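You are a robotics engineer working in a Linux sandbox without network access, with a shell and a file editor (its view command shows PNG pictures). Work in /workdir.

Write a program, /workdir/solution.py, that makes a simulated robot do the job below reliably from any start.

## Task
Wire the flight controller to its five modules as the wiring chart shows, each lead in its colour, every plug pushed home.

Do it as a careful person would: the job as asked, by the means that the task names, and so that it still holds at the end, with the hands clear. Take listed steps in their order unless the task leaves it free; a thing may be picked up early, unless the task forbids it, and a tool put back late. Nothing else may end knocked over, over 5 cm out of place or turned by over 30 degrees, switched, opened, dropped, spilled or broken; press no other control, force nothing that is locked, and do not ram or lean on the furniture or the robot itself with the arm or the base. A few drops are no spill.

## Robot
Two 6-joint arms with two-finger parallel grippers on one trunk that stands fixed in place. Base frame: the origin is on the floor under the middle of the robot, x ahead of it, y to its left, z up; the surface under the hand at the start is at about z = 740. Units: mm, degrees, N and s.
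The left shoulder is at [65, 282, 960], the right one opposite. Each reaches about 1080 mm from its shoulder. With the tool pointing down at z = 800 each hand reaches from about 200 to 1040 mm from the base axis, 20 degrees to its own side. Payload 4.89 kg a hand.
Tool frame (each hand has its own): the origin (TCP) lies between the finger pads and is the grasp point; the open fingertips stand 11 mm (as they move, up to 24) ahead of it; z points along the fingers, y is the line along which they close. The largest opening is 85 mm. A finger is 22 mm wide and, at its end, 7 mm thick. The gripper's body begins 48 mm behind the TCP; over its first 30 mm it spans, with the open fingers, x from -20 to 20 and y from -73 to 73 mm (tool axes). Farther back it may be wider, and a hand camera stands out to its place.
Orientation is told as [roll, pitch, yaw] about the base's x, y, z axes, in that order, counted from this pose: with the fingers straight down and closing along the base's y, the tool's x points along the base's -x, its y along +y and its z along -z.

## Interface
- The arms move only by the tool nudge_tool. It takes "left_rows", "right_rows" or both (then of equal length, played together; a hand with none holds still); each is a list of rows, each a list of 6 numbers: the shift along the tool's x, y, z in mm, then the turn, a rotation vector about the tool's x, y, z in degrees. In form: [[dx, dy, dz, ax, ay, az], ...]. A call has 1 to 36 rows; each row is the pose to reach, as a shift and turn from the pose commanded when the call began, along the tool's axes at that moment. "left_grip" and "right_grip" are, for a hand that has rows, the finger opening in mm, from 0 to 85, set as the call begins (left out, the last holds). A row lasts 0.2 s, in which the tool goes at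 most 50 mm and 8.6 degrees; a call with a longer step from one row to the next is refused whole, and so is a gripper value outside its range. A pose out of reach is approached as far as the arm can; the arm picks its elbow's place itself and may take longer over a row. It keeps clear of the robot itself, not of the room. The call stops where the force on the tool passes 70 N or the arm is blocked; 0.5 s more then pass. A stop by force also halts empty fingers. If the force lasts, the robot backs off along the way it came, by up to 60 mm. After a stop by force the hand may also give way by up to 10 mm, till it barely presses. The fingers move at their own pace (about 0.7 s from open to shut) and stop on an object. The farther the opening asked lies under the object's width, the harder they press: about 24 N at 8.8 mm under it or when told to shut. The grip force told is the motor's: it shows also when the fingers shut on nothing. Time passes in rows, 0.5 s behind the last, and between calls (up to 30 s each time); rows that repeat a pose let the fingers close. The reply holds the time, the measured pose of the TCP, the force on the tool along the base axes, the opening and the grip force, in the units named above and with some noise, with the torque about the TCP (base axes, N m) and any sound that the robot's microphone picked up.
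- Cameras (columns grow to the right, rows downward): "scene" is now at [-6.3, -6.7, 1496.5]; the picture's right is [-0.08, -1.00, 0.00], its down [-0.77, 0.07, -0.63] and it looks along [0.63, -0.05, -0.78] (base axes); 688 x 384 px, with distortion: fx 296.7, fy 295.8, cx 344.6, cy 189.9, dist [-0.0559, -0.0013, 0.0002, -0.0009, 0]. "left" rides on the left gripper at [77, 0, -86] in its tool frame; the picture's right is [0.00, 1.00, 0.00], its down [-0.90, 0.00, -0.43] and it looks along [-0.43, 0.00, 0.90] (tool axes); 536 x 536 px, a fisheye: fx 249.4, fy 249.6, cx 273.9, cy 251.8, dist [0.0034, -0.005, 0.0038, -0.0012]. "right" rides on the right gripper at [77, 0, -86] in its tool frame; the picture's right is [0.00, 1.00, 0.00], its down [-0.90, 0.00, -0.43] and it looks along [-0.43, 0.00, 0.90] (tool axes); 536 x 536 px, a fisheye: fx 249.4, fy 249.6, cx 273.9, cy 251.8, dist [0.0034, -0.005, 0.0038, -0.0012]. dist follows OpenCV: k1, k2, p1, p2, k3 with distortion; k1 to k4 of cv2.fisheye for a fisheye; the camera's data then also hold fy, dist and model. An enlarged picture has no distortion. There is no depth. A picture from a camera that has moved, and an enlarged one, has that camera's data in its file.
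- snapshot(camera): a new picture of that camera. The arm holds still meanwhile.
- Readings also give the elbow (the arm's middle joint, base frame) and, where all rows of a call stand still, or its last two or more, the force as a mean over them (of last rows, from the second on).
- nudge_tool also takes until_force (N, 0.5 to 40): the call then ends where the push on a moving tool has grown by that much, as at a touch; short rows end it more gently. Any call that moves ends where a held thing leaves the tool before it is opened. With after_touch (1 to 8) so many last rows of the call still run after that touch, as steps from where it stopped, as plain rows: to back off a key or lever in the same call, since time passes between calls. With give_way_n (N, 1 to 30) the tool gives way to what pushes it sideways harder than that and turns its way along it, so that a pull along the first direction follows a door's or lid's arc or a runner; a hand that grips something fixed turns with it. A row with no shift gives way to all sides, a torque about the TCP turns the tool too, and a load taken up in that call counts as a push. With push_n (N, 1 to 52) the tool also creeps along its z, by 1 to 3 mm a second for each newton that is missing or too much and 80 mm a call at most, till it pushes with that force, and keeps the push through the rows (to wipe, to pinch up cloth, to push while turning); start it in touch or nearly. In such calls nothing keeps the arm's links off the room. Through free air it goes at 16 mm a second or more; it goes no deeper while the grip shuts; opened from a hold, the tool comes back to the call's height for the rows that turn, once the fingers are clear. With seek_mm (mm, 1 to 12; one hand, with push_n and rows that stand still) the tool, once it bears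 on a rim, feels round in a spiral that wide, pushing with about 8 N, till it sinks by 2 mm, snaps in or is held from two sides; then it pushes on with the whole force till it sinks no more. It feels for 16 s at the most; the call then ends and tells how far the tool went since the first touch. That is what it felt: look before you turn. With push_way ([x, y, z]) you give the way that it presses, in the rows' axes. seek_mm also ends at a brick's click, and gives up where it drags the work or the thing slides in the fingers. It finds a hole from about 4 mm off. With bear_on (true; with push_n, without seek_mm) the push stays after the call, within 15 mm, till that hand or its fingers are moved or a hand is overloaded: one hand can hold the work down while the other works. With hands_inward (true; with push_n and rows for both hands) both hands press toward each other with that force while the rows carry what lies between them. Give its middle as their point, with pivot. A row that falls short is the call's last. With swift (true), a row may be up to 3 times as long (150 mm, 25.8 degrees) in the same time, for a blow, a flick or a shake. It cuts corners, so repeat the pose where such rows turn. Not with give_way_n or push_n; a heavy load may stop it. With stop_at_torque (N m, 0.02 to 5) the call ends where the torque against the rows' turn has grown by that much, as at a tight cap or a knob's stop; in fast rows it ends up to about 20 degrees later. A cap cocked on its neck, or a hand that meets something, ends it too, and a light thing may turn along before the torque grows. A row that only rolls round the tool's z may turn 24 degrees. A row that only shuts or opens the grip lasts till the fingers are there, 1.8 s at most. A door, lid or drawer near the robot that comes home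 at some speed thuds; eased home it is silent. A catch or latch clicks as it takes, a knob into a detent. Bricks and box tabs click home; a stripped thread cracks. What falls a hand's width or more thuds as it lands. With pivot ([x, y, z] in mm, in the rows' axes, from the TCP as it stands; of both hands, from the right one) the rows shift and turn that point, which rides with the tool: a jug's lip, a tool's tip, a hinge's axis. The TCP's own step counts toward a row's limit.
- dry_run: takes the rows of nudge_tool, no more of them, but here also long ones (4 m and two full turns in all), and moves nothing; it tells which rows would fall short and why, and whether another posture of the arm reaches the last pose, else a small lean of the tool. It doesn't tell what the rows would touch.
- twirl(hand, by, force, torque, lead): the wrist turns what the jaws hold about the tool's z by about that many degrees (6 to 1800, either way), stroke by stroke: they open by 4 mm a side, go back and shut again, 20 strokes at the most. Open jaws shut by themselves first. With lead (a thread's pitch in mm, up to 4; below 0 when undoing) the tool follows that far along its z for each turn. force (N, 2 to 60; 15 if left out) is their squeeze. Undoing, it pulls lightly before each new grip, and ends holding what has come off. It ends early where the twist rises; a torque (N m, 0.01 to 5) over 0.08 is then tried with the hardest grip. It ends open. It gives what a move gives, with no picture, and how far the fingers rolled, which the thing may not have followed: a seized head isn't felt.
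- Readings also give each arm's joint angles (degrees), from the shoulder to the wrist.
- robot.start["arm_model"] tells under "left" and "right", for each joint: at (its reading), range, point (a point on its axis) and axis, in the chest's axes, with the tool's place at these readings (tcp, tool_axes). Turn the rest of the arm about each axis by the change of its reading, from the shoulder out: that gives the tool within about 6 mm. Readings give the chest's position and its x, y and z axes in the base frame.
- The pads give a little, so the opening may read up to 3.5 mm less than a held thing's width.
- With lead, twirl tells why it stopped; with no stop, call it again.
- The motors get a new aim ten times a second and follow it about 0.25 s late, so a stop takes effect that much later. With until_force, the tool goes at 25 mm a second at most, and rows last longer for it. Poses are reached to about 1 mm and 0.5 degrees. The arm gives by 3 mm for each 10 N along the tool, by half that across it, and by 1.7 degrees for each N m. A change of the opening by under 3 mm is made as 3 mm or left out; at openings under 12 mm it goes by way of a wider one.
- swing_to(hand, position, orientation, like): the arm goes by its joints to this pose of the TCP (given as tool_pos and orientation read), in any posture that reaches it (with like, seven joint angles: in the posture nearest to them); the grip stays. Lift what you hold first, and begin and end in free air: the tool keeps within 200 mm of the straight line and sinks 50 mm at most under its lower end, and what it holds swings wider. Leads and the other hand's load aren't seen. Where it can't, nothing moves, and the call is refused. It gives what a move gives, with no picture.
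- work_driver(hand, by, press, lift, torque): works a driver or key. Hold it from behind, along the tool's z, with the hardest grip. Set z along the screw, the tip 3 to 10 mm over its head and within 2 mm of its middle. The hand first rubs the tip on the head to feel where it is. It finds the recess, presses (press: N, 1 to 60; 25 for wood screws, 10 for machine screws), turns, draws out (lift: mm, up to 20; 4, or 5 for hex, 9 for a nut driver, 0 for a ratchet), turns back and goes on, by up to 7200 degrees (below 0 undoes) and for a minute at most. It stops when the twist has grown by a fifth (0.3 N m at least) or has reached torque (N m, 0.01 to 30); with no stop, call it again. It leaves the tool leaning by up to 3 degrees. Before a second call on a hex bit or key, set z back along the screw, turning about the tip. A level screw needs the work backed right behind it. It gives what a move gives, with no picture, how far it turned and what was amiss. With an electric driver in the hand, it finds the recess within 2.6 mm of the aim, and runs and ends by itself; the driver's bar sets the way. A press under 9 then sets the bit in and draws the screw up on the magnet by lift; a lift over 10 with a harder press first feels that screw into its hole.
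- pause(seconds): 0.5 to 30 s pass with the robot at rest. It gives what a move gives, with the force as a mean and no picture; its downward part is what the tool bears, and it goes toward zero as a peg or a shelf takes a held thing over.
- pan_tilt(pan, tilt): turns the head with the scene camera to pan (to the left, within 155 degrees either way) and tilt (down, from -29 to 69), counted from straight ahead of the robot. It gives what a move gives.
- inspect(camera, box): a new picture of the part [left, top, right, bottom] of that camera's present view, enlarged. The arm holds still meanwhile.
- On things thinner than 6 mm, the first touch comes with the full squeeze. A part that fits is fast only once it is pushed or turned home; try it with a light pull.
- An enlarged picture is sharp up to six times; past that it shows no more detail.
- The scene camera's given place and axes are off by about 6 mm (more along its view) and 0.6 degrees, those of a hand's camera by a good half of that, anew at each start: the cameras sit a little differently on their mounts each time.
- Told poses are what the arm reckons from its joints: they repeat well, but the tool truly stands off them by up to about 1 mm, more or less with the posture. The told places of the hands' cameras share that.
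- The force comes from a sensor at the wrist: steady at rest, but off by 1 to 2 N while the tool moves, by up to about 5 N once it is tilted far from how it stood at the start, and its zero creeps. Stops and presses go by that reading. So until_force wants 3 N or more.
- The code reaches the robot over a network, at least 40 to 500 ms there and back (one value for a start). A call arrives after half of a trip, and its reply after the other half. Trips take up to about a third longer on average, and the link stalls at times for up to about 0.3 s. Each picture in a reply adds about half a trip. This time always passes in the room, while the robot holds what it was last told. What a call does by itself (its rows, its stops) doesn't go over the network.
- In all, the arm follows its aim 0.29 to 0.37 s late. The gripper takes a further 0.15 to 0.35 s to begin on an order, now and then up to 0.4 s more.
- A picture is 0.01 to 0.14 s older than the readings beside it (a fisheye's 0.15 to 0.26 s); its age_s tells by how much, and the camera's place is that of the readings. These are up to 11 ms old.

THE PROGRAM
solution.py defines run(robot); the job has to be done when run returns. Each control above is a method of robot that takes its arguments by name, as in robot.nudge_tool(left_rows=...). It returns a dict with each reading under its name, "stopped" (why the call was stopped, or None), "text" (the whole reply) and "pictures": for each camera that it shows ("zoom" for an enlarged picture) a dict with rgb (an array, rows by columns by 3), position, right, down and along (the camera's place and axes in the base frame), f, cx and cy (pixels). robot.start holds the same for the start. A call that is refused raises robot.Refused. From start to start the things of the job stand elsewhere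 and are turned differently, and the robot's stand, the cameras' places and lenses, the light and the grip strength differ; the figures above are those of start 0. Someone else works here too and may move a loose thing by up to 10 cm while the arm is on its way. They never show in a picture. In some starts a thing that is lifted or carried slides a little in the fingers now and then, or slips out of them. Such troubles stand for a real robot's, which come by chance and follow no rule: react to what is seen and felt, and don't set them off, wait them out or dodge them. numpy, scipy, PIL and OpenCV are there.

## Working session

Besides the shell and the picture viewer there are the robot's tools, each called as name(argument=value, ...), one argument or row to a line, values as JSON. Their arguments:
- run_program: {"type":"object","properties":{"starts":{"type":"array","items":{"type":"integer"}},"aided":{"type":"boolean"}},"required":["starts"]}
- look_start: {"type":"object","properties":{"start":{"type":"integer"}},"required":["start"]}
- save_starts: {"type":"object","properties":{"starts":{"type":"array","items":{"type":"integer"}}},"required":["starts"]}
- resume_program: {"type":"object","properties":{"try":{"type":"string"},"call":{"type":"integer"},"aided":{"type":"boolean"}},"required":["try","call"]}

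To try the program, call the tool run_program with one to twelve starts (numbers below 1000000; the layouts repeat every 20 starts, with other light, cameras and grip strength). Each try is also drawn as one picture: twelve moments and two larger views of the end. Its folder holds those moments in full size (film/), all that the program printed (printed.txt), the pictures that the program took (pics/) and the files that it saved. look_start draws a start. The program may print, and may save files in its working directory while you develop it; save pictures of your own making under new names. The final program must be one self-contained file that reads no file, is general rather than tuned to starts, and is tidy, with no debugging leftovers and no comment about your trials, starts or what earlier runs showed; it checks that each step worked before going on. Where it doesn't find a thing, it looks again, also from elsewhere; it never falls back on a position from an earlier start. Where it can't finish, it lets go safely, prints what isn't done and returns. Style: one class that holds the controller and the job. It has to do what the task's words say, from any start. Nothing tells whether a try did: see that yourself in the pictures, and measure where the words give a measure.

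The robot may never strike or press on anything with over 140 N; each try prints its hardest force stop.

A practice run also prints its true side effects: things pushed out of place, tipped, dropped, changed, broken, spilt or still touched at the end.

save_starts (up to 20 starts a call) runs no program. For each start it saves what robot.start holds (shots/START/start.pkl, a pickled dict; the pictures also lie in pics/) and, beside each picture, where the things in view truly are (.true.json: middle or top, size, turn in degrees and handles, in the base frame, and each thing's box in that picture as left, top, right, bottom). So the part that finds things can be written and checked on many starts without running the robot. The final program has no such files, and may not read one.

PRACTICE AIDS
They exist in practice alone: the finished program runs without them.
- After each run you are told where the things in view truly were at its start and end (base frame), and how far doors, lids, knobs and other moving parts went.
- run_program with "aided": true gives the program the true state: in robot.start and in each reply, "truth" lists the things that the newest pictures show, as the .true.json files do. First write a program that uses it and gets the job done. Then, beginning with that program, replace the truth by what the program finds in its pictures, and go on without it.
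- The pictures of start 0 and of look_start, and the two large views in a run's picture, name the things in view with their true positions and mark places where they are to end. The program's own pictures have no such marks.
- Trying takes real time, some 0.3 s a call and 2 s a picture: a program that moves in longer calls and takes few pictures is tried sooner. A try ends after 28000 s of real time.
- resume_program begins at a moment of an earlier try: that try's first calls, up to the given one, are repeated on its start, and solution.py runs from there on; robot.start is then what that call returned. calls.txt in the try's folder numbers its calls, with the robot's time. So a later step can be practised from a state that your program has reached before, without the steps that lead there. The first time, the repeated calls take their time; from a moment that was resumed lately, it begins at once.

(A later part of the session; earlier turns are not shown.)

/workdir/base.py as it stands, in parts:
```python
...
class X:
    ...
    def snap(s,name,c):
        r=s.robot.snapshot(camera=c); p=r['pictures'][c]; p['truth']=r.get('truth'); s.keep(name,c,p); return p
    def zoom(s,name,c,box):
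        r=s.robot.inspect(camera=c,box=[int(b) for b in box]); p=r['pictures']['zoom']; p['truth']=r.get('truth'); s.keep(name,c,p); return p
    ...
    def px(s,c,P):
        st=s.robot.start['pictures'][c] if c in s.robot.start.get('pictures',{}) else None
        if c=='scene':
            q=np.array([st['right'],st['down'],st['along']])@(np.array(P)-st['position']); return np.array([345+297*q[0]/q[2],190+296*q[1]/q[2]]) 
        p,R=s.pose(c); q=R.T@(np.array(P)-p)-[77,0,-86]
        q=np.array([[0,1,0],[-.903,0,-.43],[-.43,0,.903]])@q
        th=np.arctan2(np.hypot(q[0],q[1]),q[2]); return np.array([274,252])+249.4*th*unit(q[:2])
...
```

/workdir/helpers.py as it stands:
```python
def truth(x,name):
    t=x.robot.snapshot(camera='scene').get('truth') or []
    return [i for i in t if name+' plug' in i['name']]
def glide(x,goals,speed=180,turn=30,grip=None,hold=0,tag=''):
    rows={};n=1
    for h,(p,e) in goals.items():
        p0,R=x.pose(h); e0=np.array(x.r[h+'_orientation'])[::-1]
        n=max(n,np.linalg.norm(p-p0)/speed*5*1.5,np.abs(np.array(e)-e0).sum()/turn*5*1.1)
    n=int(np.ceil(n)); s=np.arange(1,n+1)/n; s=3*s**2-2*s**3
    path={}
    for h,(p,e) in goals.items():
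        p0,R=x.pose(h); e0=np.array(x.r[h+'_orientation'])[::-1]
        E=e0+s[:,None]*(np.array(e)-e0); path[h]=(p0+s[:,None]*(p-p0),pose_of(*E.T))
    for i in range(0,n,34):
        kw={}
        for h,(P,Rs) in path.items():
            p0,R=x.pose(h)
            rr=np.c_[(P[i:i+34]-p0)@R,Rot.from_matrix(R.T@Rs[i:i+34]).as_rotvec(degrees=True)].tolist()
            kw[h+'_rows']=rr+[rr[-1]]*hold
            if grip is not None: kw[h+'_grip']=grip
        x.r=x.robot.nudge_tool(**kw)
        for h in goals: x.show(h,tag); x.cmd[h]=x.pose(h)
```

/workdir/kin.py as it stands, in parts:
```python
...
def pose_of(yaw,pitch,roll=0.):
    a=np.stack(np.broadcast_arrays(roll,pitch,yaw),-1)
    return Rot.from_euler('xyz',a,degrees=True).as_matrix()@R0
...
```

View /workdir/v/a.png

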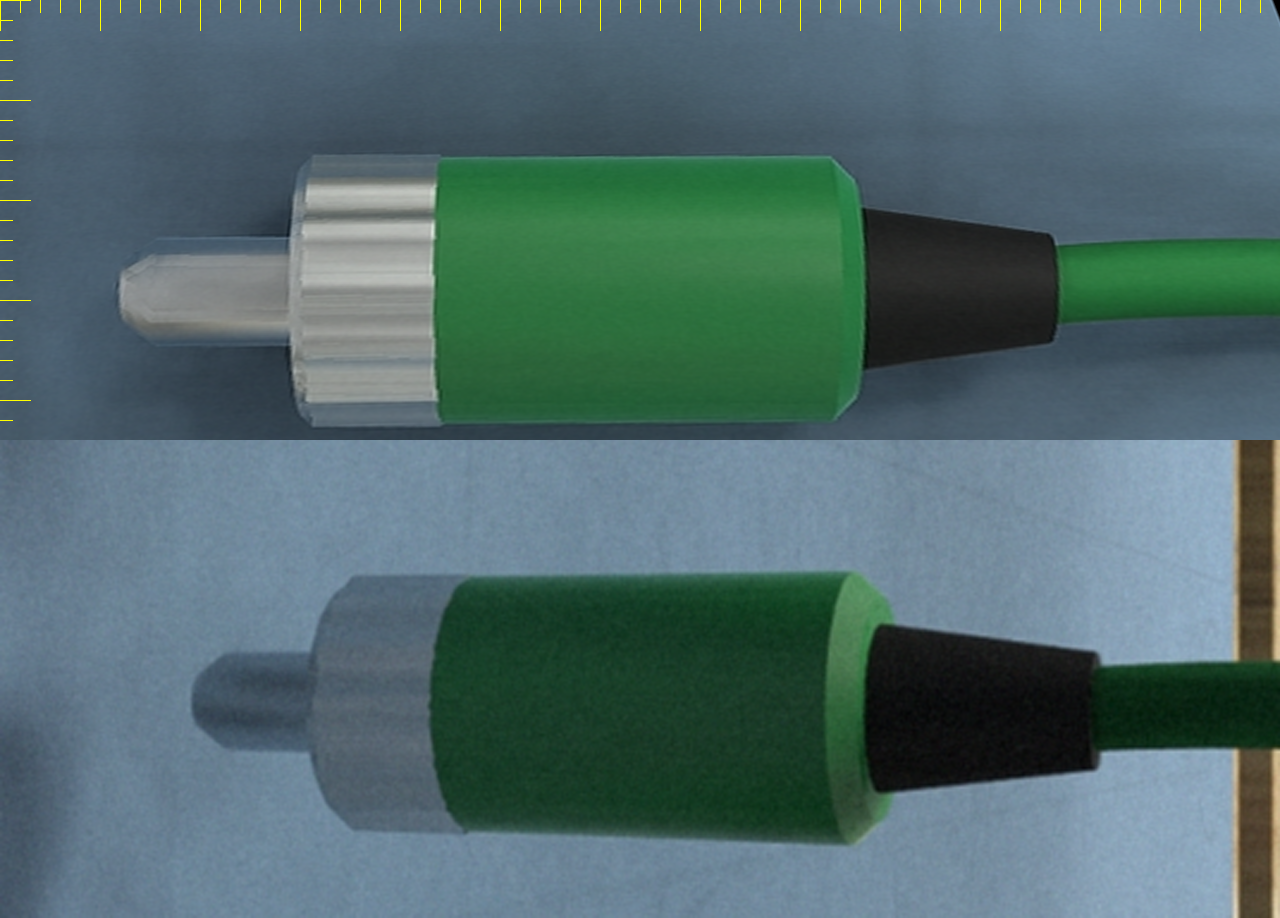

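```bash
cd /workdir
mkdir -p src; cat > src/a_head.py <<'E'
"""Wires the flight controller to its five modules as the chart shows.

One hand picks a lead up by a plug and lets it hang, the other hand takes the hanging plug, and each
hand then pushes its plug home, steered by its own camera.  Lengths are in mm, angles in degrees.
"""
import itertools
from types import SimpleNamespace

import cv2
import numpy as np
from scipy.optimize import least_squares, linear_sum_assignment
from scipy.spatial.transform import Rotation

UP = np.array([0.0, 0.0, 1.0])
SIDE = {"left": 1, "right": -1}
OTHER = {"left": "right", "right": "left"}
TABLE_HEIGHT = 740.0

# The board's own frame: origin in the middle port, x to the back, y to the left, z up.
PORTS = np.array([[0.0, 72.0 - 36.0 * i, 0.0] for i in range(5)])
MODULES = np.array([[78.0, 144.0 - 72.0 * i, 0.0] for i in range(5)])
SOCKETS = np.vstack([PORTS, MODULES])
SOCKET_HEIGHT = 34.0
SOCKET_RADIUS = 8.0

E
cat > src/b_geo.py <<'E'

# ---------------------------------------------------------------- geometry and cameras

def unit(v):
    v = np.asarray(v, float)
    return v / np.maximum(np.linalg.norm(v, axis=-1, keepdims=True), 1e-9)


def dot(a, b):
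    return (a * b).sum(-1)


def heading(yaw):
    return np.array([np.cos(np.radians(yaw)), np.sin(np.radians(yaw)), 0.0])


def azimuth(v):
    return float(np.degrees(np.arctan2(v[1], v[0])))


def turn_z(yaw):
    return Rotation.from_euler("z", yaw, degrees=True).as_matrix()


def tool_axes(angles):
    """The tool's axes (columns) for [roll, pitch, yaw]."""
    return Rotation.from_euler("xyz", angles, degrees=True).as_matrix() * [-1.0, 1.0, -1.0]


def tool_angles(axes):
    return Rotation.from_matrix(axes * [-1.0, 1.0, -1.0]).as_euler("xyz", degrees=True)


def make_view(picture, error=np.zeros(6)):
    """A picture with its camera; error is the mount's shift and turn in the camera's own axes."""
    told = Rotation.from_matrix(np.c_[picture["right"], picture["down"], picture["along"]]).as_matrix()
    return SimpleNamespace(
        picture=picture, rgb=picture["rgb"], centre=np.array([picture["cx"], picture["cy"]]),
        focal=np.array([picture["f"], picture.get("fy", picture["f"])]),
        model=picture.get("model"), dist=picture.get("dist"),
        position=picture["position"] + told @ error[:3],
        axes=told @ Rotation.from_rotvec(error[3:], degrees=True).as_matrix())


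def project(view, points):
    """Pixels of points; those outside the lens's field land far off the picture."""
    q = (np.asarray(points, float) - view.position) @ view.axes
    side = np.maximum(np.hypot(q[..., 0], q[..., 1]), 1e-9)
    angle = np.arctan2(side, q[..., 2])
    radius = angle if view.model == "fisheye" else np.tan(np.minimum(angle, 1.4))
    if view.model is not None:
        terms = view.dist if view.model == "fisheye" else view.dist[:2]
        radius = radius * (1 + sum(k * radius ** (2 * i + 2) for i, k in enumerate(terms)))
        radius = np.where(angle < 1.06, radius, 9.0)
    return view.centre + view.focal * q[..., :2] * (radius / side)[..., None]


def rays(view, pixels):
    """Directions of pixels in an enlarged picture."""
    flat = (np.asarray(pixels, float) - view.centre) / view.focal
    return unit(np.concatenate([flat, np.ones_like(flat[..., :1])], -1) @ view.axes.T)


def on_level(view, pixels, height):
    way = rays(view, pixels)
    return view.position + way * ((height - view.position[2]) / way[..., 2:])


def in_picture(view, pixels, margin=2):
    size = np.array(view.rgb.shape[1::-1])
    return ((pixels >= margin) & (pixels <= size - 1 - margin)).all(-1)


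def sample(image, pixels):
    """The image's values at pixels of any shape."""
    flat = np.asarray(pixels, np.float32).reshape(-1, 2)
    padded = np.resize(flat, (-(-len(flat) // 512), 512, 2))
    values = cv2.remap(image, padded, None, cv2.INTER_LINEAR, borderMode=cv2.BORDER_REPLICATE)
    return values.reshape(-1, *image.shape[2:])[:len(flat)].reshape(np.shape(pixels)[:-1] + image.shape[2:])


def plan_grid(centre, yaw, half_x, half_y, step):
    """Points of a level patch, laid out as the robot sees it: rows from the back, columns from the left."""
    x, y = np.meshgrid(np.arange(half_x, -half_x - 1e-6, -step), np.arange(half_y, -half_y - 1e-6, -step),
                       indexing="ij")
    return centre + x[..., None] * heading(yaw) + y[..., None] * heading(yaw + 90)


def rectify(view, points):
    """What the picture shows at a grid of points, and where it shows anything."""
    pixels = project(view, points)
    image = view.rgb.astype(np.float32)
    middle = tuple(n // 2 for n in pixels.shape[:2])
    spacing = np.linalg.norm(pixels[middle] - pixels[middle[0] - 1, middle[1] - 1]) / np.sqrt(2)
    if 1.3 < spacing < 30:
        image = cv2.GaussianBlur(image, (0, 0), 0.4 * spacing)
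    return sample(image, pixels), in_picture(view, pixels)

E
cat > src/c_board.py <<'E'

# ---------------------------------------------------------------- the board

def find_board(view, centre, yaws, half_x, half_y, step):
    """Looks for the pattern of ten sockets; gives the board's origin, its yaw and the match (0 to 1)."""
    grid = plan_grid(centre, 0, half_x + 150, half_y + 190, step)
    image, seen = rectify(view, grid)
    n = int(11.5 / step)
    r = np.hypot(*np.mgrid[-n:n + 1, -n:n + 1]) * step
    ring = cv2.GaussianBlur(((r > 3.2) & (r < SOCKET_RADIUS)).astype(np.float32), (0, 0), 0.7)
    grey = np.log(image[..., 0] + 20)
    match = cv2.matchTemplate(cv2.copyMakeBorder(grey, n, n, n, n, cv2.BORDER_REPLICATE), ring,
                              cv2.TM_CCOEFF_NORMED)
    match = cv2.dilate(np.maximum(match, 0) * seen, np.ones((3, 3))).astype(np.float32)
    match = cv2.GaussianBlur(match, (0, 0), 0.8)
    best = (None, 0.0, 0.0)
    for yaw in yaws:
        total = np.zeros_like(match)
        for x, y, _ in SOCKETS @ turn_z(yaw).T / step:
            total += cv2.warpAffine(match, np.float32([[1, 0, y], [0, 1, x]]), match.shape[::-1])
        peak = np.unravel_index(total.argmax(), total.shape)
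        if total[peak] / len(SOCKETS) > best[2]:
            best = (grid[peak], float(yaw), float(total[peak]) / len(SOCKETS))
    return best


def socket_rim(view, centre, reach=3.0):
    """Fits the bright ring of a socket near centre; gives the pixels on its rim, or None."""
    grey = cv2.GaussianBlur(view.rgb[..., 0].astype(np.float32), (0, 0), 0.7)
    angles = np.linspace(0, 2 * np.pi, 48, endpoint=False)
    spokes = np.c_[np.cos(angles), np.sin(angles), 0 * angles]
    steps = np.linspace(-reach, reach, 25)
    shifts = np.array([[x, y, 0.0] for x in steps for y in steps])
    inner, outer = (sample(grey, project(view, centre + shifts[:, None] + (SOCKET_RADIUS + d) * spokes))
                    for d in (-0.7, 0.7))
    centre = centre + shifts[np.clip(np.log((inner + 20) / (outer + 20)), -0.3, 0.6).mean(1).argmax()]
    radius = SOCKET_RADIUS
    for width in (1.2, 0.8):
        radii = radius + np.linspace(-width, width, 33)
        pixels = project(view, centre + radii[:, None, None] * spokes)
        profile = sample(grey, pixels)
        fall = np.maximum(profile[:-1] - profile[1:], 0) ** 2 + 1e-9
        found = (fall * (radii[:-1, None] + radii[1:, None]) / 2).sum(0) / fall.sum(0)
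        good = in_picture(view, pixels).all(0) & (profile[0] + 20 > 1.15 * (profile[-1] + 20))
        terms = np.c_[spokes[:, :2], np.ones(len(spokes))]
        for limit in (0.6, 0.35, 0.25):
            if good.sum() < 28:
                return None
            fit = np.linalg.lstsq(terms[good], found[good], rcond=None)[0]
            good &= np.abs(terms @ fit - found) < limit
        rim = centre + found[good, None] * spokes[good]
        centre, radius = centre + [fit[0], fit[1], 0], fit[2]
    if good.sum() < 28 or abs(radius - SOCKET_RADIUS) > 0.9:
        return None
    return SimpleNamespace(centre=centre, radius=radius, pixels=project(view, rim))

E
cat > exp.py <<'E'
def box_of(x,c,P):
    u=np.array([x.px(c,p) for p in P]); size=[688,384] if c=='scene' else [536,536]
    return list(np.clip(u.min(0),0,size))+list(np.clip(u.max(0),0,size))
def run(robot):
    x=X(robot); t0=time.time()
    glide(x,{'left':(np.array([470,470,1030.]),[0,0,0]),'right':(np.array([470,-470,1030.]),[0,0,0])},speed=220,hold=1)
    x.snap('scene','scene')
    p=x.zoom('mid','scene',box_of(x,'scene',[[a,b,773] for a in (450,950) for b in (-380,380)]))
    o,yaw,sc=find_board(make_view(p),np.array([700,0,773.]),np.arange(-40,41,1.),250,300,1.5); print('board',o,yaw,sc,time.time()-t0)
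    B=lambda a,b,c=0:o+turn_z(yaw)@[a,b,c]
    x.zoom('board','scene',box_of(x,'scene',[B(a,b) for a in (-50,130) for b in (-190,190)]))
    x.zoom('chart','scene',box_of(x,'scene',[B(a,b,c) for a,c in ((250,-30),(450,260)) for b in (-330,330)]))
    for h,sg in (('left',1),('right',-1)):
        x.zoom('side'+h,'scene',box_of(x,'scene',[B(a,b*sg,-27) for a in (-250,380) for b in (30,520)]))
    for h,sg in (('left',1),('right',-1)):
        for k,(e,tg,d) in enumerate([([0,0,0],B(40,20*sg),270),([-90*sg,-35,0],B(40,40*sg),260),([80*sg,40,0],B(40,40*sg),290)]):
            R=pose_of(e[0]+yaw,e[1]); look=R@unit([-.12,0,1]); pos=tg-look*d-R@[77,0,-86]
            if k==2: glide(x,{h:(np.array([pos[0],pos[1]+100*sg,1000]),[0,0,0])},speed=220,turn=38)
            glide(x,{h:(pos,[e[0]+yaw,e[1],0])},speed=220,turn=38,hold=2)
            x.zoom(f'cal{h}{k}',h,box_of(x,h,[B(a,b) for a,b in [(-35,90),(-35,-90),(90,160),(90,-160),(40,160),(40,-160)]]))
        glide(x,{h:(np.array([470,470*sg,1030.]),[0,0,0])},speed=220,turn=38)
    x.out['o']=(o,yaw); pickle.dump(x.out,open('out.pkl','wb'))
E
cat base.py kin.py helpers.py src/a_head.py src/b_geo.py src/c_board.py exp.py > solution.py; python3 - <<'E'
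exec(open('/workdir/solution.py').read())
st=pickle.load(open('shots/0/start.pkl','rb'))
o=pickle.load(open('runs/002_start0/out.pkl','rb'))
t=time.time();print(find_board(make_view(o['board']['zoom']),np.array([700,0,773.]),np.arange(-40,41,1.),250,300,1.5),time.time()-t)
for i in range(0,20,3):
    st=pickle.load(open(f'shots/{i}/start.pkl','rb'));print(i,find_board(make_view(st['pictures']['scene']),np.array([700,0,773.]),np.arange(-40,41,1.),250,300,1.5))
E
```

```text
(array([614., -50., 773.]), 1.0, 0.8898975372314453) 0.8664565086364746
0 (array([615.5, -48.5, 773. ]), 1.0, 0.7849521160125732)
3 (array([714.5, 107.5, 773. ]), 0.0, 0.8254024505615234)
6 (array([596. ,   5.5, 773. ]), 0.0, 0.8886992454528808)
9 (array([639.5, 100. , 773. ]), 0.0, 0.8474111557006836)
12 (array([738.5, -53. , 773. ]), 0.0, 0.7773832321166992)
15 (array([701. ,  47.5, 773. ]), 0.0, 0.7926424980163574)
18 (array([594.5, -98. , 773. ]), 0.0, 0.8166129112243652)
```

run_program(
  starts=[4,12,14,17,10,11],
  aided=true,
)

```text
start 4: the program ran to its end; ended at 51 s after 23 calls; force stops 0; side effects: none; picture: runs/010_start4/film.png
truly, at the start (base frame, mm): red lead middle [488.0, -322.0, 743.0]; red plug middle [502.0, -211.0, 746.0], turned -19.0 degrees; red plug middle [544.0, -225.0, 746.0], turned -19.0 degrees; yellow lead middle [789.0, 214.0, 743.0]; yellow plug middle [764.0, 104.0, 746.0], turned -1.0 degrees; yellow plug middle [808.0, 104.0, 746.0], turned -1.0 degrees; green lead middle [537.0, 233.0, 743.0]; green plug middle [464.0, 149.0, 746.0], turned -30.0 degrees; green plug middle [502.0, 127.0, 746.0], turned -30.0 degrees; blue lead middle [644.0, -391.0, 743.0]; blue plug middle [686.0, -288.0, 746.0], turned -33.0 degrees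; blue plug middle [722.0, -312.0, 746.0], turned -33.0 degrees; white lead middle [825.0, 312.0, 744.0]; white plug middle [794.0, 204.0, 747.0], turned -7.0 degrees; white plug middle [838.0, 201.0, 746.0], turned -5.0 degrees
truly, at the end (base frame, mm): red lead middle [488.0, -322.0, 743.0]; red plug middle [502.0, -211.0, 746.0], turned -19.0 degrees; red plug middle [544.0, -225.0, 746.0], turned -19.0 degrees; yellow lead middle [789.0, 214.0, 743.0]; yellow plug middle [764.0, 104.0, 746.0], turned -1.0 degrees; yellow plug middle [808.0, 104.0, 746.0], turned -1.0 degrees; green lead middle [537.0, 233.0, 743.0]; green plug middle [464.0, 149.0, 746.0], turned -30.0 degrees; green plug middle [502.0, 127.0, 746.0], turned -30.0 degrees; blue lead middle [644.0, -391.0, 743.0]; blue plug middle [686.0, -288.0, 746.0], turned -33.0 degrees; blue plug middle [722.0, -312.0, 746.0], turned -33.0 degrees; white lead middle [825.0, 312.0, 744.0]; white plug middle [794.0, 204.0, 747.0], turned -7.0 degrees; white plug middle [838.0, 201.0, 746.0], turned -5.0 degrees
 t 2.9 left [470.1, 469.7, 1029.5] [-0.1, 0.0, 0.0] F [-0.3, -0.2, 0.0] T [0.07, -0.04, -0.01] gap 85.2 0.0 q [-25.9, -11.8, 0.0, 117.3, 105.4, 89.9, -25.9] stop None []
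 t 2.9 right [469.9, -470.5, 1029.7] [0.0, 0.1, 0.0] F [0.4, 0.2, -0.3] T [-0.03, 0.08, 0.01] gap 85.2 0.1 q [-26.0, -11.8, 0.0, 117.2, 105.4, 90.0, -25.9] stop None []
board [587. -44. 773.] 0.0 0.9080535888671875 3.164191246032715
 t 9.2 left [671.7, -23.9, 954.9] [0.0, 0.0, 0.0] F [-0.4, 0.4, -0.1] T [-0.04, -0.03, 0.0] gap 85.2 0.1 q [25.7, 38.4, 0.0, 65.9, 104.2, 90.0, 25.7] stop None []
 t 14.2 left [626.4, 57.0, 940.5] [0.2, -34.9, -90.3] F [1.6, -1.2, -0.2] T [0.19, 0.26, -0.22] gap 85.2 0.1 q [8.9, 23.7, 0.0, 100.6, 130.5, 55.6, -79.4] stop None []
 t 18.8 left [655.3, 256.4, 999.8] [-0.1, 0.2, 0.1] F [-0.2, 0.0, 0.0] T [0.01, -0.02, -0.01] gap 85.2 0.0 q [2.8, 17.9, 0.0, 90.2, 108.0, 89.9, 2.9] stop None []
 t 23.4 left [655.2, 155.8, 900.3] [0.2, 40.1, 80.1] F [2.2, -1.0, 0.0] T [0.18, 0.32, -0.31] gap 85.2 0.0 q [-2.1, 28.5, 0.0, 97.5, 115.8, 51.0, 74.3] stop None []
 t 27.8 left [469.6, 469.6, 1029.8] [0.0, -0.2, 0.0] F [0.2, 0.3, 0.0] T [0.0, 0.05, 0.01] gap 85.2 0.0 q [-25.9, -12.0, 0.0, 117.4, 105.5, 89.9, -25.9] stop None []
 t 32.1 right [672.0, -63.5, 955.0] [0.0, 0.1, 0.0] F [-0.7, -0.2, 0.6] T [0.02, -0.09, 0.02] gap 85.2 0.1 q [19.3, 31.8, 0.0, 76.6, 108.3, 90.0, 19.3] stop None []
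 t 37.0 right [627.0, -146.1, 940.9] [-0.4, -35.0, 90.3] F [0.0, 2.2, -0.8] T [-0.18, -0.01, 0.01] gap 85.2 0.0 q [0.1, 19.7, 0.0, 104.8, 124.9, 55.0, -89.9] stop None []
 t 41.6 right [654.8, -342.5, 999.7] [0.0, 0.1, 0.2] F [-0.4, 0.6, -0.1] T [-0.07, -0.05, 0.0] gap 85.2 0.0 q [-5.5, 15.6, 0.0, 93.3, 108.8, 90.1, -5.6] stop None []
 t 46.3 right [655.4, -244.5, 900.8] [0.1, 40.0, -79.9] F [-0.4, 1.7, -0.8] T [-0.09, -0.07, 0.02] gap 85.2 0.1 q [-10.4, 26.8, 0.0, 98.3, 108.8, 52.9, 64.1] stop None []
 t 50.6 right [470.2, -469.7, 1030.3] [0.2, 0.2, -0.2] F [-0.2, 0.1, 0.1] T [0.0, -0.03, 0.0] gap 85.2 0.0 q [-25.9, -11.8, 0.0, 117.1, 105.0, 89.9, -25.7] stop None []

start 12: the program ran to its end; ended at 60 s after 23 calls; force stops 0; side effects: none; picture: runs/010_start12/film.png
truly, at the start (base frame, mm): red lead middle [671.0, -424.0, 743.0]; red plug middle [701.0, -316.0, 746.0], turned -27.0 degrees; red plug middle [740.0, -336.0, 746.0], turned -27.0 degrees; yellow lead middle [825.0, 365.0, 745.0]; yellow plug middle [817.0, 256.0, 747.0], turned -180.0 degrees; yellow plug middle [845.0, 261.0, 746.0], turned -165.0 degrees; green lead middle [764.0, 329.0, 743.0]; green plug middle [704.0, 234.0, 746.0], turned -21.0 degrees; green plug middle [746.0, 219.0, 746.0], turned -21.0 degrees; blue lead middle [827.0, -453.0, 743.0]; blue plug middle [817.0, -341.0, 746.0], turned -6.0 degrees; blue plug middle [861.0, -346.0, 746.0], turned -6.0 degrees; white lead middle [923.0, 330.0, 743.0]; white plug middle [926.0, 219.0, 746.0], turned 8.0 degrees; white plug middle [966.0, 227.0, 746.0], turned 12.0 degrees
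truly, at the end (base frame, mm): red lead middle [671.0, -424.0, 743.0]; red plug middle [701.0, -316.0, 746.0], turned -27.0 degrees; red plug middle [740.0, -336.0, 746.0], turned -27.0 degrees; yellow lead middle [825.0, 365.0, 745.0]; yellow plug middle [817.0, 256.0, 747.0], turned -180.0 degrees; yellow plug middle [845.0, 261.0, 746.0], turned -165.0 degrees; green lead middle [764.0, 329.0, 743.0]; green plug middle [704.0, 234.0, 746.0], turned -21.0 degrees; green plug middle [746.0, 219.0, 746.0], turned -21.0 degrees; blue lead middle [827.0, -453.0, 743.0]; blue plug middle [817.0, -341.0, 746.0], turned -6.0 degrees; blue plug middle [861.0, -346.0, 746.0], turned -6.0 degrees; white lead middle [923.0, 330.0, 743.0]; white plug middle [926.0, 219.0, 746.0], turned 8.0 degrees; white plug middle [966.0, 227.0, 746.0], turned 12.0 degrees
 t 3.1 left [469.8, 470.1, 1030.4] [0.0, 0.0, 0.0] F [0.3, -0.1, 0.1] T [0.01, 0.03, -0.01] gap 85.0 0.1 q [-25.9, -11.9, 0.0, 117.2, 105.3, 90.0, -25.9] stop None []
 t 3.1 right [469.6, -470.5, 1029.9] [0.0, 0.0, 0.0] F [0.1, 0.4, -0.3] T [-0.08, 0.02, -0.01] gap 85.0 0.1 q [-26.0, -11.9, 0.0, 117.3, 105.4, 90.0, -26.0] stop None []
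board [738.5 -54.5 773. ] 0.0 0.8763602256774903 3.7843618392944336
 t 13.0 left [823.5, -34.6, 954.5] [0.0, 0.0, 0.0] F [0.1, 0.3, 0.2] T [-0.04, 0.01, -0.01] gap 85.0 0.1 q [22.1, 68.2, 0.0, 10.2, 78.4, 90.0, 22.1] stop None []
 t 18.7 left [778.6, 46.1, 940.4] [-0.1, -35.0, -89.8] F [-0.2, -0.8, 0.5] T [0.11, -0.03, 0.04] gap 85.0 0.1 q [7.9, 41.6, 0.0, 70.8, 117.8, 55.4, -80.2] stop None []
 t 24.0 left [806.9, 245.5, 1000.2] [-0.1, -0.1, -0.1] F [-0.1, -0.5, 0.4] T [0.07, -0.03, 0.0] gap 85.0 0.1 q [3.1, 38.8, 0.0, 58.5, 97.3, 89.9, 2.9] stop None []
 t 28.9 left [806.7, 145.6, 900.3] [0.1, 39.8, 80.2] F [0.0, -0.8, -0.2] T [0.05, -0.01, 0.03] gap 85.0 0.2 q [-0.9, 46.8, 0.0, 65.5, 103.4, 51.1, 76.1] stop None []
 t 34.0 left [470.9, 471.4, 1029.1] [-0.2, 0.0, -0.2] F [0.0, 0.1, 0.0] T [0.0, 0.0, 0.0] gap 85.0 0.0 q [-26.1, -11.6, 0.0, 117.1, 105.5, 89.9, -26.3] stop None []
 t 39.2 right [823.7, -74.8, 955.1] [0.0, 0.0, 0.0] F [-0.2, -0.2, -0.8] T [0.0, -0.05, 0.0] gap 85.0 0.1 q [15.1, 52.2, 0.0, 41.2, 93.4, 90.0, 15.1] stop None []
 t 45.0 right [778.1, -154.8, 940.8] [-0.3, -35.0, 90.2] F [-0.1, 2.7, -0.6] T [-0.29, 0.01, -0.07] gap 85.0 0.2 q [-0.6, 37.3, 0.0, 76.5, 113.6, 55.0, -90.8] stop None []
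 t 50.2 right [807.3, -354.7, 999.6] [0.0, 0.4, -0.2] F [-0.4, 0.2, -0.5] T [-0.03, -0.05, -0.02] gap 85.0 0.0 q [-5.3, 36.4, 0.0, 62.3, 98.4, 90.0, -5.1] stop None []
 t 55.2 right [806.5, -254.2, 900.2] [0.3, 39.9, -79.4] F [-0.2, 2.0, -0.1] T [-0.25, -0.02, -0.03] gap 85.0 0.0 q [-9.0, 45.3, 0.0, 66.6, 96.6, 52.7, 65.3] stop None []
 t 60.3 right [469.1, -469.1, 1030.6] [0.2, 0.1, -0.2] F [0.0, 0.1, -0.3] T [0.0, -0.01, 0.0] gap 85.0 0.1 q [-25.9, -11.9, 0.0, 117.1, 105.0, 89.8, -25.8] stop None []

start 14: the program ran to its end; ended at 54 s after 23 calls; force stops 0; side effects: none; picture: runs/010_start14/film.png
truly, at the start (base frame, mm): red lead middle [640.0, -283.0, 743.0]; red plug middle [590.0, -183.0, 746.0], turned 15.0 degrees; red plug middle [632.0, -171.0, 746.0], turned 15.0 degrees; yellow lead middle [792.0, 458.0, 745.0]; yellow plug middle [765.0, 355.0, 747.0], turned -10.0 degrees; yellow plug middle [794.0, 343.0, 747.0], turned -9.0 degrees; green lead middle [711.0, 403.0, 743.0]; green plug middle [641.0, 315.0, 746.0], turned -28.0 degrees; green plug middle [681.0, 297.0, 746.0], turned -26.0 degrees; blue lead middle [810.0, -288.0, 743.0]; blue plug middle [788.0, -178.0, 746.0], turned 0.0 degrees; blue plug middle [832.0, -178.0, 746.0], turned 0.0 degrees; white lead middle [824.0, 382.0, 743.0]; white plug middle [861.0, 276.0, 746.0], turned 30.0 degrees; white plug middle [898.0, 299.0, 746.0], turned 30.0 degrees
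truly, at the end (base frame, mm): red lead middle [640.0, -283.0, 743.0]; red plug middle [590.0, -183.0, 746.0], turned 15.0 degrees; red plug middle [632.0, -171.0, 746.0], turned 15.0 degrees; yellow lead middle [792.0, 458.0, 745.0]; yellow plug middle [765.0, 355.0, 747.0], turned -10.0 degrees; yellow plug middle [794.0, 343.0, 747.0], turned -9.0 degrees; green lead middle [711.0, 403.0, 743.0]; green plug middle [641.0, 315.0, 746.0], turned -28.0 degrees; green plug middle [681.0, 297.0, 746.0], turned -26.0 degrees; blue lead middle [810.0, -288.0, 743.0]; blue plug middle [788.0, -178.0, 746.0], turned 0.0 degrees; blue plug middle [832.0, -178.0, 746.0], turned 0.0 degrees; white lead middle [824.0, 382.0, 743.0]; white plug middle [861.0, 276.0, 746.0], turned 30.0 degrees; white plug middle [898.0, 299.0, 746.0], turned 30.0 degrees
 t 3.3 left [470.0, 470.7, 1029.9] [0.0, 0.2, 0.1] F [-0.8, 0.6, 0.4] T [-0.08, -0.11, 0.0] gap 85.2 0.1 q [-25.9, -11.7, 0.0, 117.1, 105.2, 90.0, -25.8] stop None []
 t 3.3 right [469.6, -470.4, 1029.8] [0.0, 0.0, 0.0] F [-0.2, 0.3, 0.3] T [-0.05, 0.0, 0.03] gap 85.2 0.0 q [-25.9, -11.9, 0.0, 117.3, 105.4, 90.0, -26.0] stop None []
board [696.5  44.5 773. ] 0.0 0.9145236015319824 3.9768998622894287
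 t 10.5 left [780.8, 63.1, 956.1] [0.0, -0.1, 0.1] F [0.3, 0.6, 0.3] T [-0.1, 0.05, 0.02] gap 85.2 0.1 q [16.8, 45.9, 0.0, 52.6, 98.5, 90.0, 16.9] stop None []
 t 15.7 left [736.8, 145.6, 940.5] [0.3, -34.8, -90.2] F [0.4, -1.5, -1.6] T [0.06, 0.18, -0.01] gap 85.2 0.0 q [0.2, 32.5, 0.0, 84.8, 117.6, 55.2, -89.9] stop None []
 t 20.4 left [765.2, 344.8, 999.2] [-0.3, 0.2, -0.2] F [-0.3, 0.9, 1.3] T [-0.13, -0.04, 0.01] gap 85.2 0.0 q [-4.9, 30.3, 0.0, 72.2, 102.3, 89.8, -5.1] stop None []
 t 25.2 left [764.6, 244.2, 900.0] [-0.4, 40.0, 79.6] F [0.1, -1.4, -1.7] T [0.01, 0.19, 0.01] gap 85.2 0.0 q [-8.8, 39.8, 0.0, 76.8, 101.7, 52.5, 65.9] stop None []
 t 29.7 left [470.5, 469.7, 1032.0] [0.0, 0.1, 0.1] F [0.1, 0.4, 0.1] T [-0.06, 0.01, 0.0] gap 85.2 0.1 q [-25.8, -11.8, 0.0, 116.8, 104.9, 90.1, -25.7] stop None []
 t 35.0 right [782.0, 24.9, 955.4] [0.0, 0.0, 0.0] F [-0.3, -0.5, 0.0] T [0.05, -0.06, 0.01] gap 85.2 0.1 q [22.6, 54.4, 0.0, 37.1, 91.5, 90.0, 22.5] stop None []
 t 40.2 right [736.2, -56.7, 940.1] [-0.1, -35.0, 90.2] F [-1.1, 0.2, -1.3] T [0.06, -0.19, -0.08] gap 85.2 0.0 q [7.6, 35.9, 0.0, 80.6, 121.7, 55.4, -80.9] stop None []
 t 44.9 right [764.1, -255.3, 1000.5] [0.1, 0.1, 0.0] F [-0.1, 0.4, 0.2] T [-0.07, 0.01, 0.01] gap 85.2 0.2 q [2.5, 32.2, 0.0, 69.1, 101.2, 89.9, 2.5] stop None []
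 t 49.6 right [765.2, -155.3, 900.2] [0.0, 40.0, -80.0] F [-1.4, -0.4, -1.3] T [0.14, -0.22, -0.14] gap 85.2 0.1 q [-1.8, 41.2, 0.0, 75.6, 107.1, 51.0, 74.8] stop None []
 t 54.2 right [469.2, -469.4, 1030.7] [-0.2, 0.0, -0.4] F [0.4, 0.4, -0.1] T [-0.07, 0.05, -0.01] gap 85.2 0.0 q [-25.7, -12.0, 0.0, 117.3, 105.4, 90.2, -25.4] stop None []

start 17: the program ran to its end; ended at 52 s after 23 calls; force stops 0; side effects: none; picture: runs/010_start17/film.png
truly, at the start (base frame, mm): red lead middle [672.0, -305.0, 743.0]; red plug middle [673.0, -193.0, 746.0], turned -12.0 degrees; red plug middle [716.0, -202.0, 746.0], turned -12.0 degrees; yellow lead middle [952.0, 308.0, 743.0]; yellow plug middle [939.0, 197.0, 746.0], turned 4.0 degrees; yellow plug middle [982.0, 200.0, 746.0], turned 4.0 degrees; green lead middle [611.0, 344.0, 743.0]; green plug middle [626.0, 233.0, 746.0], turned 19.0 degrees; green plug middle [668.0, 247.0, 746.0], turned 19.0 degrees; blue lead middle [773.0, -341.0, 743.0]; blue plug middle [812.0, -236.0, 746.0], turned -32.0 degrees; blue plug middle [849.0, -259.0, 746.0], turned -32.0 degrees; white lead middle [917.0, 379.0, 744.0]; white plug middle [904.0, 268.0, 746.0], turned 4.0 degrees; white plug middle [948.0, 272.0, 746.0], turned 5.0 degrees
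truly, at the end (base frame, mm): red lead middle [672.0, -305.0, 743.0]; red plug middle [673.0, -193.0, 746.0], turned -12.0 degrees; red plug middle [716.0, -202.0, 746.0], turned -12.0 degrees; yellow lead middle [952.0, 308.0, 743.0]; yellow plug middle [939.0, 197.0, 746.0], turned 4.0 degrees; yellow plug middle [982.0, 200.0, 746.0], turned 4.0 degrees; green lead middle [611.0, 344.0, 743.0]; green plug middle [626.0, 233.0, 746.0], turned 19.0 degrees; green plug middle [668.0, 247.0, 746.0], turned 19.0 degrees; blue lead middle [773.0, -341.0, 743.0]; blue plug middle [812.0, -236.0, 746.0], turned -32.0 degrees; blue plug middle [849.0, -259.0, 746.0], turned -32.0 degrees; white lead middle [917.0, 379.0, 744.0]; white plug middle [904.0, 268.0, 746.0], turned 4.0 degrees; white plug middle [948.0, 272.0, 746.0], turned 5.0 degrees
 t 2.9 left [470.0, 469.7, 1030.5] [0.0, 0.0, 0.0] F [0.1, -0.5, 0.2] T [0.09, 0.01, -0.01] gap 85.3 0.0 q [-25.9, -11.9, 0.0, 117.2, 105.3, 90.0, -25.8] stop None []
 t 2.9 right [470.3, -470.2, 1030.0] [0.0, 0.0, 0.0] F [0.4, 1.1, -0.1] T [-0.14, 0.07, 0.0] gap 85.3 0.1 q [-25.9, -11.8, 0.0, 117.2, 105.5, 90.0, -25.9] stop None []
board [750.5  50.5 773. ] 1.0 0.9095682144165039 3.06402587890625
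 t 9.3 left [835.1, 72.5, 954.4] [0.2, 0.1, 1.1] F [-0.3, 0.3, 0.1] T [-0.03, -0.04, -0.01] gap 85.3 0.1 q [15.1, 54.9, 0.0, 36.3, 91.0, 90.1, 16.2] stop None []
 t 14.4 left [788.7, 152.0, 939.8] [0.1, -35.2, -89.0] F [-0.1, 0.1, -1.0] T [-0.06, -0.02, -0.03] gap 85.3 0.1 q [-0.4, 38.6, 0.0, 74.8, 113.9, 54.8, -89.3] stop None []
 t 18.9 left [815.4, 351.8, 1000.3] [-0.2, -0.1, -0.2] F [-0.4, -0.3, 0.2] T [0.02, -0.05, 0.0] gap 85.3 0.1 q [-5.1, 37.4, 0.0, 60.8, 98.2, 89.8, -5.2] stop None []
 t 23.6 left [815.6, 251.6, 900.6] [0.2, 39.9, 81.2] F [-0.7, 0.5, -0.4] T [-0.07, -0.05, 0.05] gap 85.3 0.1 q [-8.8, 46.2, 0.0, 65.1, 96.9, 52.4, 67.3] stop None []
 t 28.1 left [469.8, 469.8, 1029.9] [0.0, -0.1, 0.2] F [0.0, -0.4, 0.1] T [0.08, -0.01, -0.01] gap 85.3 0.0 q [-25.9, -11.9, 0.0, 117.3, 105.5, 89.9, -25.7] stop None []
 t 33.2 right [832.0, 29.1, 955.3] [0.0, -0.3, 0.9] F [0.2, -0.2, -0.9] T [0.02, 0.02, 0.0] gap 85.3 0.1 q [21.6, 72.6, 0.0, 1.1, 74.0, 90.1, 20.7] stop None ['right hand out of reach, approached as far as the arm can: row 22 (row 22: joint 3 at its end (1 is at the shoulder); short by 5.0 mm and 0.0 degrees)']
 t 38.2 right [792.3, -50.3, 940.3] [0.0, -35.1, 91.1] F [0.0, 1.5, 0.4] T [-0.2, 0.0, 0.03] gap 85.3 0.2 q [7.4, 43.4, 0.0, 67.2, 115.0, 55.1, -82.3] stop None []
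 t 42.9 right [822.4, -248.5, 999.8] [0.1, 0.1, 0.0] F [0.2, 0.0, -0.8] T [0.0, 0.04, -0.01] gap 85.3 0.1 q [2.8, 41.2, 0.0, 54.3, 95.4, 89.9, 2.8] stop None []
 t 47.6 right [822.1, -147.6, 900.1] [0.1, 39.7, -78.7] F [-0.8, 0.5, 0.0] T [-0.02, -0.11, -0.02] gap 85.3 0.0 q [-1.0, 49.4, 0.0, 60.4, 99.9, 51.3, 74.2] stop None []
 t 52.1 right [469.5, -468.9, 1029.5] [0.1, -0.1, -0.2] F [1.0, 0.5, -0.7] T [-0.06, 0.15, -0.01] gap 85.3 0.1 q [-25.8, -12.0, 0.0, 117.4, 105.5, 89.9, -25.6] stop None []

start 10: the program ran to its end; ended at 56 s after 23 calls; force stops 0; side effects: none; picture: runs/010_start10/film.png
truly, at the start (base frame, mm): red lead middle [501.0, -348.0, 743.0]; red plug middle [511.0, -237.0, 746.0], turned -17.0 degrees; red plug middle [554.0, -249.0, 746.0], turned -17.0 degrees; yellow lead middle [707.0, 387.0, 744.0]; yellow plug middle [667.0, 279.0, 746.0], turned -7.0 degrees; yellow plug middle [712.0, 279.0, 746.0], turned -11.0 degrees; green lead middle [532.0, 345.0, 743.0]; green plug middle [518.0, 234.0, 746.0], turned 4.0 degrees; green plug middle [562.0, 237.0, 746.0], turned 4.0 degrees; blue lead middle [707.0, -367.0, 743.0]; blue plug middle [677.0, -259.0, 746.0], turned 4.0 degrees; blue plug middle [721.0, -256.0, 746.0], turned 4.0 degrees; white lead middle [779.0, 379.0, 744.0]; white plug middle [776.0, 270.0, 746.0], turned 3.0 degrees; white plug middle [819.0, 272.0, 746.0], turned 11.0 degrees; wiring chart middle [973.0, 8.0, 873.0], turned -100.0 degrees
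truly, at the end (base frame, mm): red lead middle [501.0, -348.0, 743.0]; red plug middle [511.0, -237.0, 746.0], turned -17.0 degrees; red plug middle [554.0, -249.0, 746.0], turned -17.0 degrees; yellow lead middle [707.0, 387.0, 744.0]; yellow plug middle [667.0, 279.0, 746.0], turned -7.0 degrees; yellow plug middle [712.0, 279.0, 746.0], turned -11.0 degrees; green lead middle [532.0, 345.0, 743.0]; green plug middle [518.0, 234.0, 746.0], turned 4.0 degrees; green plug middle [562.0, 237.0, 746.0], turned 4.0 degrees; blue lead middle [707.0, -367.0, 743.0]; blue plug middle [677.0, -259.0, 746.0], turned 4.0 degrees; blue plug middle [721.0, -256.0, 746.0], turned 4.0 degrees; white lead middle [779.0, 379.0, 744.0]; white plug middle [776.0, 270.0, 746.0], turned 3.0 degrees; white plug middle [819.0, 272.0, 746.0], turned 11.0 degrees
 t 3.4 left [470.4, 469.8, 1030.4] [0.0, 0.0, 0.0] F [0.0, -0.4, -0.3] T [0.05, -0.01, 0.01] gap 85.2 0.2 q [-25.9, -11.8, 0.0, 117.1, 105.3, 90.0, -25.9] stop None []
 t 3.4 right [469.6, -469.7, 1029.6] [0.0, -0.1, 0.0] F [0.8, -0.5, -0.6] T [0.08, 0.13, 0.01] gap 85.2 0.1 q [-25.8, -11.9, 0.0, 117.3, 105.5, 90.0, -25.8] stop None []
board [600.5  -3.5 773. ] 0.0 0.9106004714965821 3.268599510192871
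 t 11.1 left [685.0, 16.6, 955.3] [0.0, 0.0, 0.0] F [-0.2, 0.2, 0.2] T [-0.04, -0.02, 0.0] gap 85.2 0.1 q [22.5, 36.6, 0.0, 68.7, 105.3, 90.0, 22.5] stop None []
 t 16.5 left [640.9, 97.7, 939.9] [0.1, -35.0, -89.9] F [0.3, -2.2, -0.4] T [0.21, 0.06, -0.02] gap 85.2 0.0 q [4.8, 23.3, 0.0, 100.5, 127.4, 55.1, -84.0] stop None []
 t 21.5 left [668.7, 295.8, 1000.0] [-0.1, 0.1, -0.2] F [-0.1, -0.1, -0.3] T [0.0, -0.04, 0.0] gap 85.2 0.1 q [-1.0, 18.4, 0.0, 89.6, 107.9, 89.9, -1.2] stop None []
 t 26.3 left [668.7, 197.1, 900.1] [-0.1, 40.0, 80.0] F [0.3, -1.6, -0.7] T [0.1, 0.09, -0.05] gap 85.2 0.0 q [-5.8, 29.0, 0.0, 95.9, 112.1, 51.8, 69.7] stop None []
 t 31.1 left [470.4, 469.4, 1030.5] [0.1, 0.1, -0.2] F [0.1, -0.1, -0.4] T [0.01, -0.01, 0.0] gap 85.2 0.1 q [-25.7, -11.8, 0.0, 117.1, 105.2, 90.2, -25.9] stop None []
 t 35.9 right [685.8, -23.7, 955.6] [0.0, 0.0, 0.0] F [0.1, -1.4, 0.2] T [0.18, 0.01, 0.01] gap 85.2 0.1 q [21.9, 36.2, 0.0, 69.5, 105.7, 90.0, 21.9] stop None []
 t 41.3 right [640.5, -104.4, 939.9] [0.2, -34.9, 89.9] F [0.0, -1.1, 2.3] T [-0.04, 0.02, 0.0] gap 85.2 0.1 q [4.2, 23.0, 0.0, 100.6, 126.4, 55.2, -84.9] stop None []
 t 46.3 right [668.5, -303.4, 999.8] [0.1, -0.3, 0.2] F [0.6, -0.1, -0.4] T [0.01, 0.11, -0.03] gap 85.2 0.0 q [-1.7, 18.0, 0.0, 90.3, 108.5, 89.9, -1.9] stop None []
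 t 51.1 right [668.6, -203.7, 900.0] [0.0, 40.2, -80.2] F [-0.3, -1.4, 2.7] T [-0.09, -0.05, -0.04] gap 85.2 0.0 q [-6.5, 28.9, 0.0, 96.0, 111.4, 51.7, 69.0] stop None []
 t 55.9 right [470.3, -469.1, 1031.9] [0.0, 0.0, -0.2] F [0.3, -0.2, -0.2] T [0.04, 0.07, 0.01] gap 85.2 0.0 q [-25.7, -11.8, 0.0, 117.0, 105.1, 90.0, -25.5] stop None []

start 11: the program ran to its end; ended at 53 s after 23 calls; force stops 0; side effects: none; picture: runs/010_start11/film.png
truly, at the start (base frame, mm): red lead middle [464.0, -419.0, 743.0]; red plug middle [464.0, -307.0, 746.0], turned -11.0 degrees; red plug middle [508.0, -316.0, 746.0], turned -11.0 degrees; yellow lead middle [715.0, 259.0, 743.0]; yellow plug middle [671.0, 156.0, 746.0], turned -12.0 degrees; yellow plug middle [714.0, 147.0, 746.0], turned -12.0 degrees; green lead middle [465.0, 206.0, 743.0]; green plug middle [455.0, 95.0, 746.0], turned 6.0 degrees; green plug middle [498.0, 99.0, 746.0], turned 6.0 degrees; blue lead middle [742.0, -428.0, 743.0]; blue plug middle [735.0, -316.0, 746.0], turned -8.0 degrees; blue plug middle [779.0, -322.0, 746.0], turned -8.0 degrees; white lead middle [770.0, 142.0, 743.0]; white plug middle [773.0, 30.0, 746.0], turned 13.0 degrees; white plug middle [816.0, 40.0, 746.0], turned 13.0 degrees
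truly, at the end (base frame, mm): red lead middle [464.0, -419.0, 743.0]; red plug middle [464.0, -307.0, 746.0], turned -11.0 degrees; red plug middle [508.0, -316.0, 746.0], turned -11.0 degrees; yellow lead middle [715.0, 259.0, 743.0]; yellow plug middle [671.0, 156.0, 746.0], turned -12.0 degrees; yellow plug middle [714.0, 147.0, 746.0], turned -12.0 degrees; green lead middle [465.0, 206.0, 743.0]; green plug middle [455.0, 95.0, 746.0], turned 6.0 degrees; green plug middle [498.0, 99.0, 746.0], turned 6.0 degrees; blue lead middle [742.0, -428.0, 743.0]; blue plug middle [735.0, -316.0, 746.0], turned -8.0 degrees; blue plug middle [779.0, -322.0, 746.0], turned -8.0 degrees; white lead middle [770.0, 142.0, 743.0]; white plug middle [773.0, 30.0, 746.0], turned 13.0 degrees; white plug middle [816.0, 40.0, 746.0], turned 13.0 degrees
 t 3.5 left [470.4, 470.1, 1030.1] [0.0, -0.1, 0.1] F [0.1, -0.2, -0.3] T [0.03, 0.0, -0.01] gap 85.2 0.0 q [-25.9, -11.8, 0.0, 117.2, 105.4, 89.9, -25.8] stop None []
 t 3.5 right [469.8, -470.0, 1029.7] [0.0, 0.0, 0.0] F [0.1, 0.3, 0.0] T [-0.01, 0.0, 0.0] gap 85.2 0.0 q [-25.9, -11.9, 0.0, 117.3, 105.4, 90.0, -25.9] stop None []
board [600.5 -98.  773. ] 0.0 0.9291726112365722 3.4185190200805664
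 t 10.7 left [683.8, -78.7, 954.6] [-0.1, 0.0, 0.1] F [-0.2, 0.3, 0.2] T [-0.06, -0.04, 0.01] gap 85.2 0.0 q [29.0, 44.9, 0.0, 54.5, 99.5, 90.0, 29.0] stop None []
 t 15.8 left [640.6, 3.4, 940.9] [-0.1, -34.9, -90.3] F [-0.3, -1.2, -0.9] T [0.08, -0.03, 0.06] gap 85.2 0.0 q [13.6, 28.3, 0.0, 94.2, 131.5, 56.1, -74.0] stop None []
 t 20.6 left [668.0, 201.6, 999.3] [-0.1, 0.0, -0.1] F [-0.3, -0.5, -0.2] T [0.06, -0.06, 0.0] gap 85.2 0.0 q [7.7, 21.6, 0.0, 85.3, 107.0, 89.9, 7.6] stop None []
 t 25.3 left [669.1, 102.7, 901.1] [0.3, 40.0, 80.4] F [0.0, -1.0, -0.6] T [0.07, 0.02, 0.04] gap 85.2 0.0 q [2.7, 31.6, 0.0, 93.4, 118.8, 50.4, 80.8] stop None []
 t 29.8 left [469.4, 469.1, 1028.7] [-0.1, -0.3, 0.0] F [0.1, -0.4, -0.1] T [0.06, -0.01, 0.01] gap 85.2 0.0 q [-26.0, -12.1, 0.0, 117.6, 105.8, 89.7, -26.0] stop None []
 t 34.0 right [685.0, -118.1, 955.4] [0.0, 0.0, 0.0] F [-0.4, 0.1, 0.1] T [0.01, -0.06, 0.02] gap 85.2 0.0 q [14.7, 29.9, 0.0, 79.7, 109.6, 90.0, 14.7] stop None []
 t 39.1 right [640.5, -198.9, 941.0] [-0.1, -35.1, 89.9] F [-1.0, 1.3, 0.9] T [-0.26, -0.15, -0.09] gap 85.2 0.0 q [-5.2, 19.6, 0.0, 103.7, 119.8, 55.1, -96.2] stop None []
 t 43.9 right [669.2, -398.0, 999.7] [0.1, -0.1, 0.3] F [0.2, 0.2, -0.1] T [-0.02, 0.01, -0.01] gap 85.2 0.1 q [-10.7, 16.8, 0.0, 91.8, 108.7, 89.9, -10.9] stop None []
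 t 48.6 right [669.0, -298.0, 899.5] [-0.2, 39.9, -80.2] F [-1.2, 0.7, 0.7] T [-0.18, -0.19, -0.08] gap 85.2 0.1 q [-14.9, 28.3, 0.0, 95.1, 103.8, 54.5, 58.8] stop None []
 t 53.1 right [469.6, -469.8, 1030.6] [0.1, 0.1, -0.2] F [-0.1, 0.4, 0.0] T [-0.03, -0.03, -0.02] gap 85.2 0.1 q [-25.9, -11.9, 0.0, 117.1, 105.1, 90.0, -25.7] stop None []
```

```bash
cd /workdir; ls runs; grep -h -E "^board|stop [^N]|None \[['\"]|Error" runs/01*/printed.txt | cut -c1-300
```

```text
002_start0
003_start0
004_start0
005_start0
006_start0
007_start0
008_start0
009_start0
010_start10
010_start11
010_start12
010_start14
010_start17
010_start4
board [600.5  -3.5 773. ] 0.0 0.9106004714965821 3.268599510192871
board [600.5 -98.  773. ] 0.0 0.9291726112365722 3.4185190200805664
board [738.5 -54.5 773. ] 0.0 0.8763602256774903 3.7843618392944336
board [696.5  44.5 773. ] 0.0 0.9145236015319824 3.9768998622894287
board [750.5  50.5 773. ] 1.0 0.9095682144165039 3.06402587890625
 t 33.2 right [832.0, 29.1, 955.3] [0.0, -0.3, 0.9] F [0.2, -0.2, -0.9] T [0.02, 0.02, 0.0] gap 85.3 0.1 q [21.6, 72.6, 0.0, 1.1, 74.0, 90.1, 20.7] stop None ['right hand out of reach, approached as far as the arm can: row 22 (row 22: joint 3 at its end (1 is at the shoulder); short by 5.0 mm and 0.
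board [587. -44. 773.] 0.0 0.9080535888671875 3.164191246032715
```

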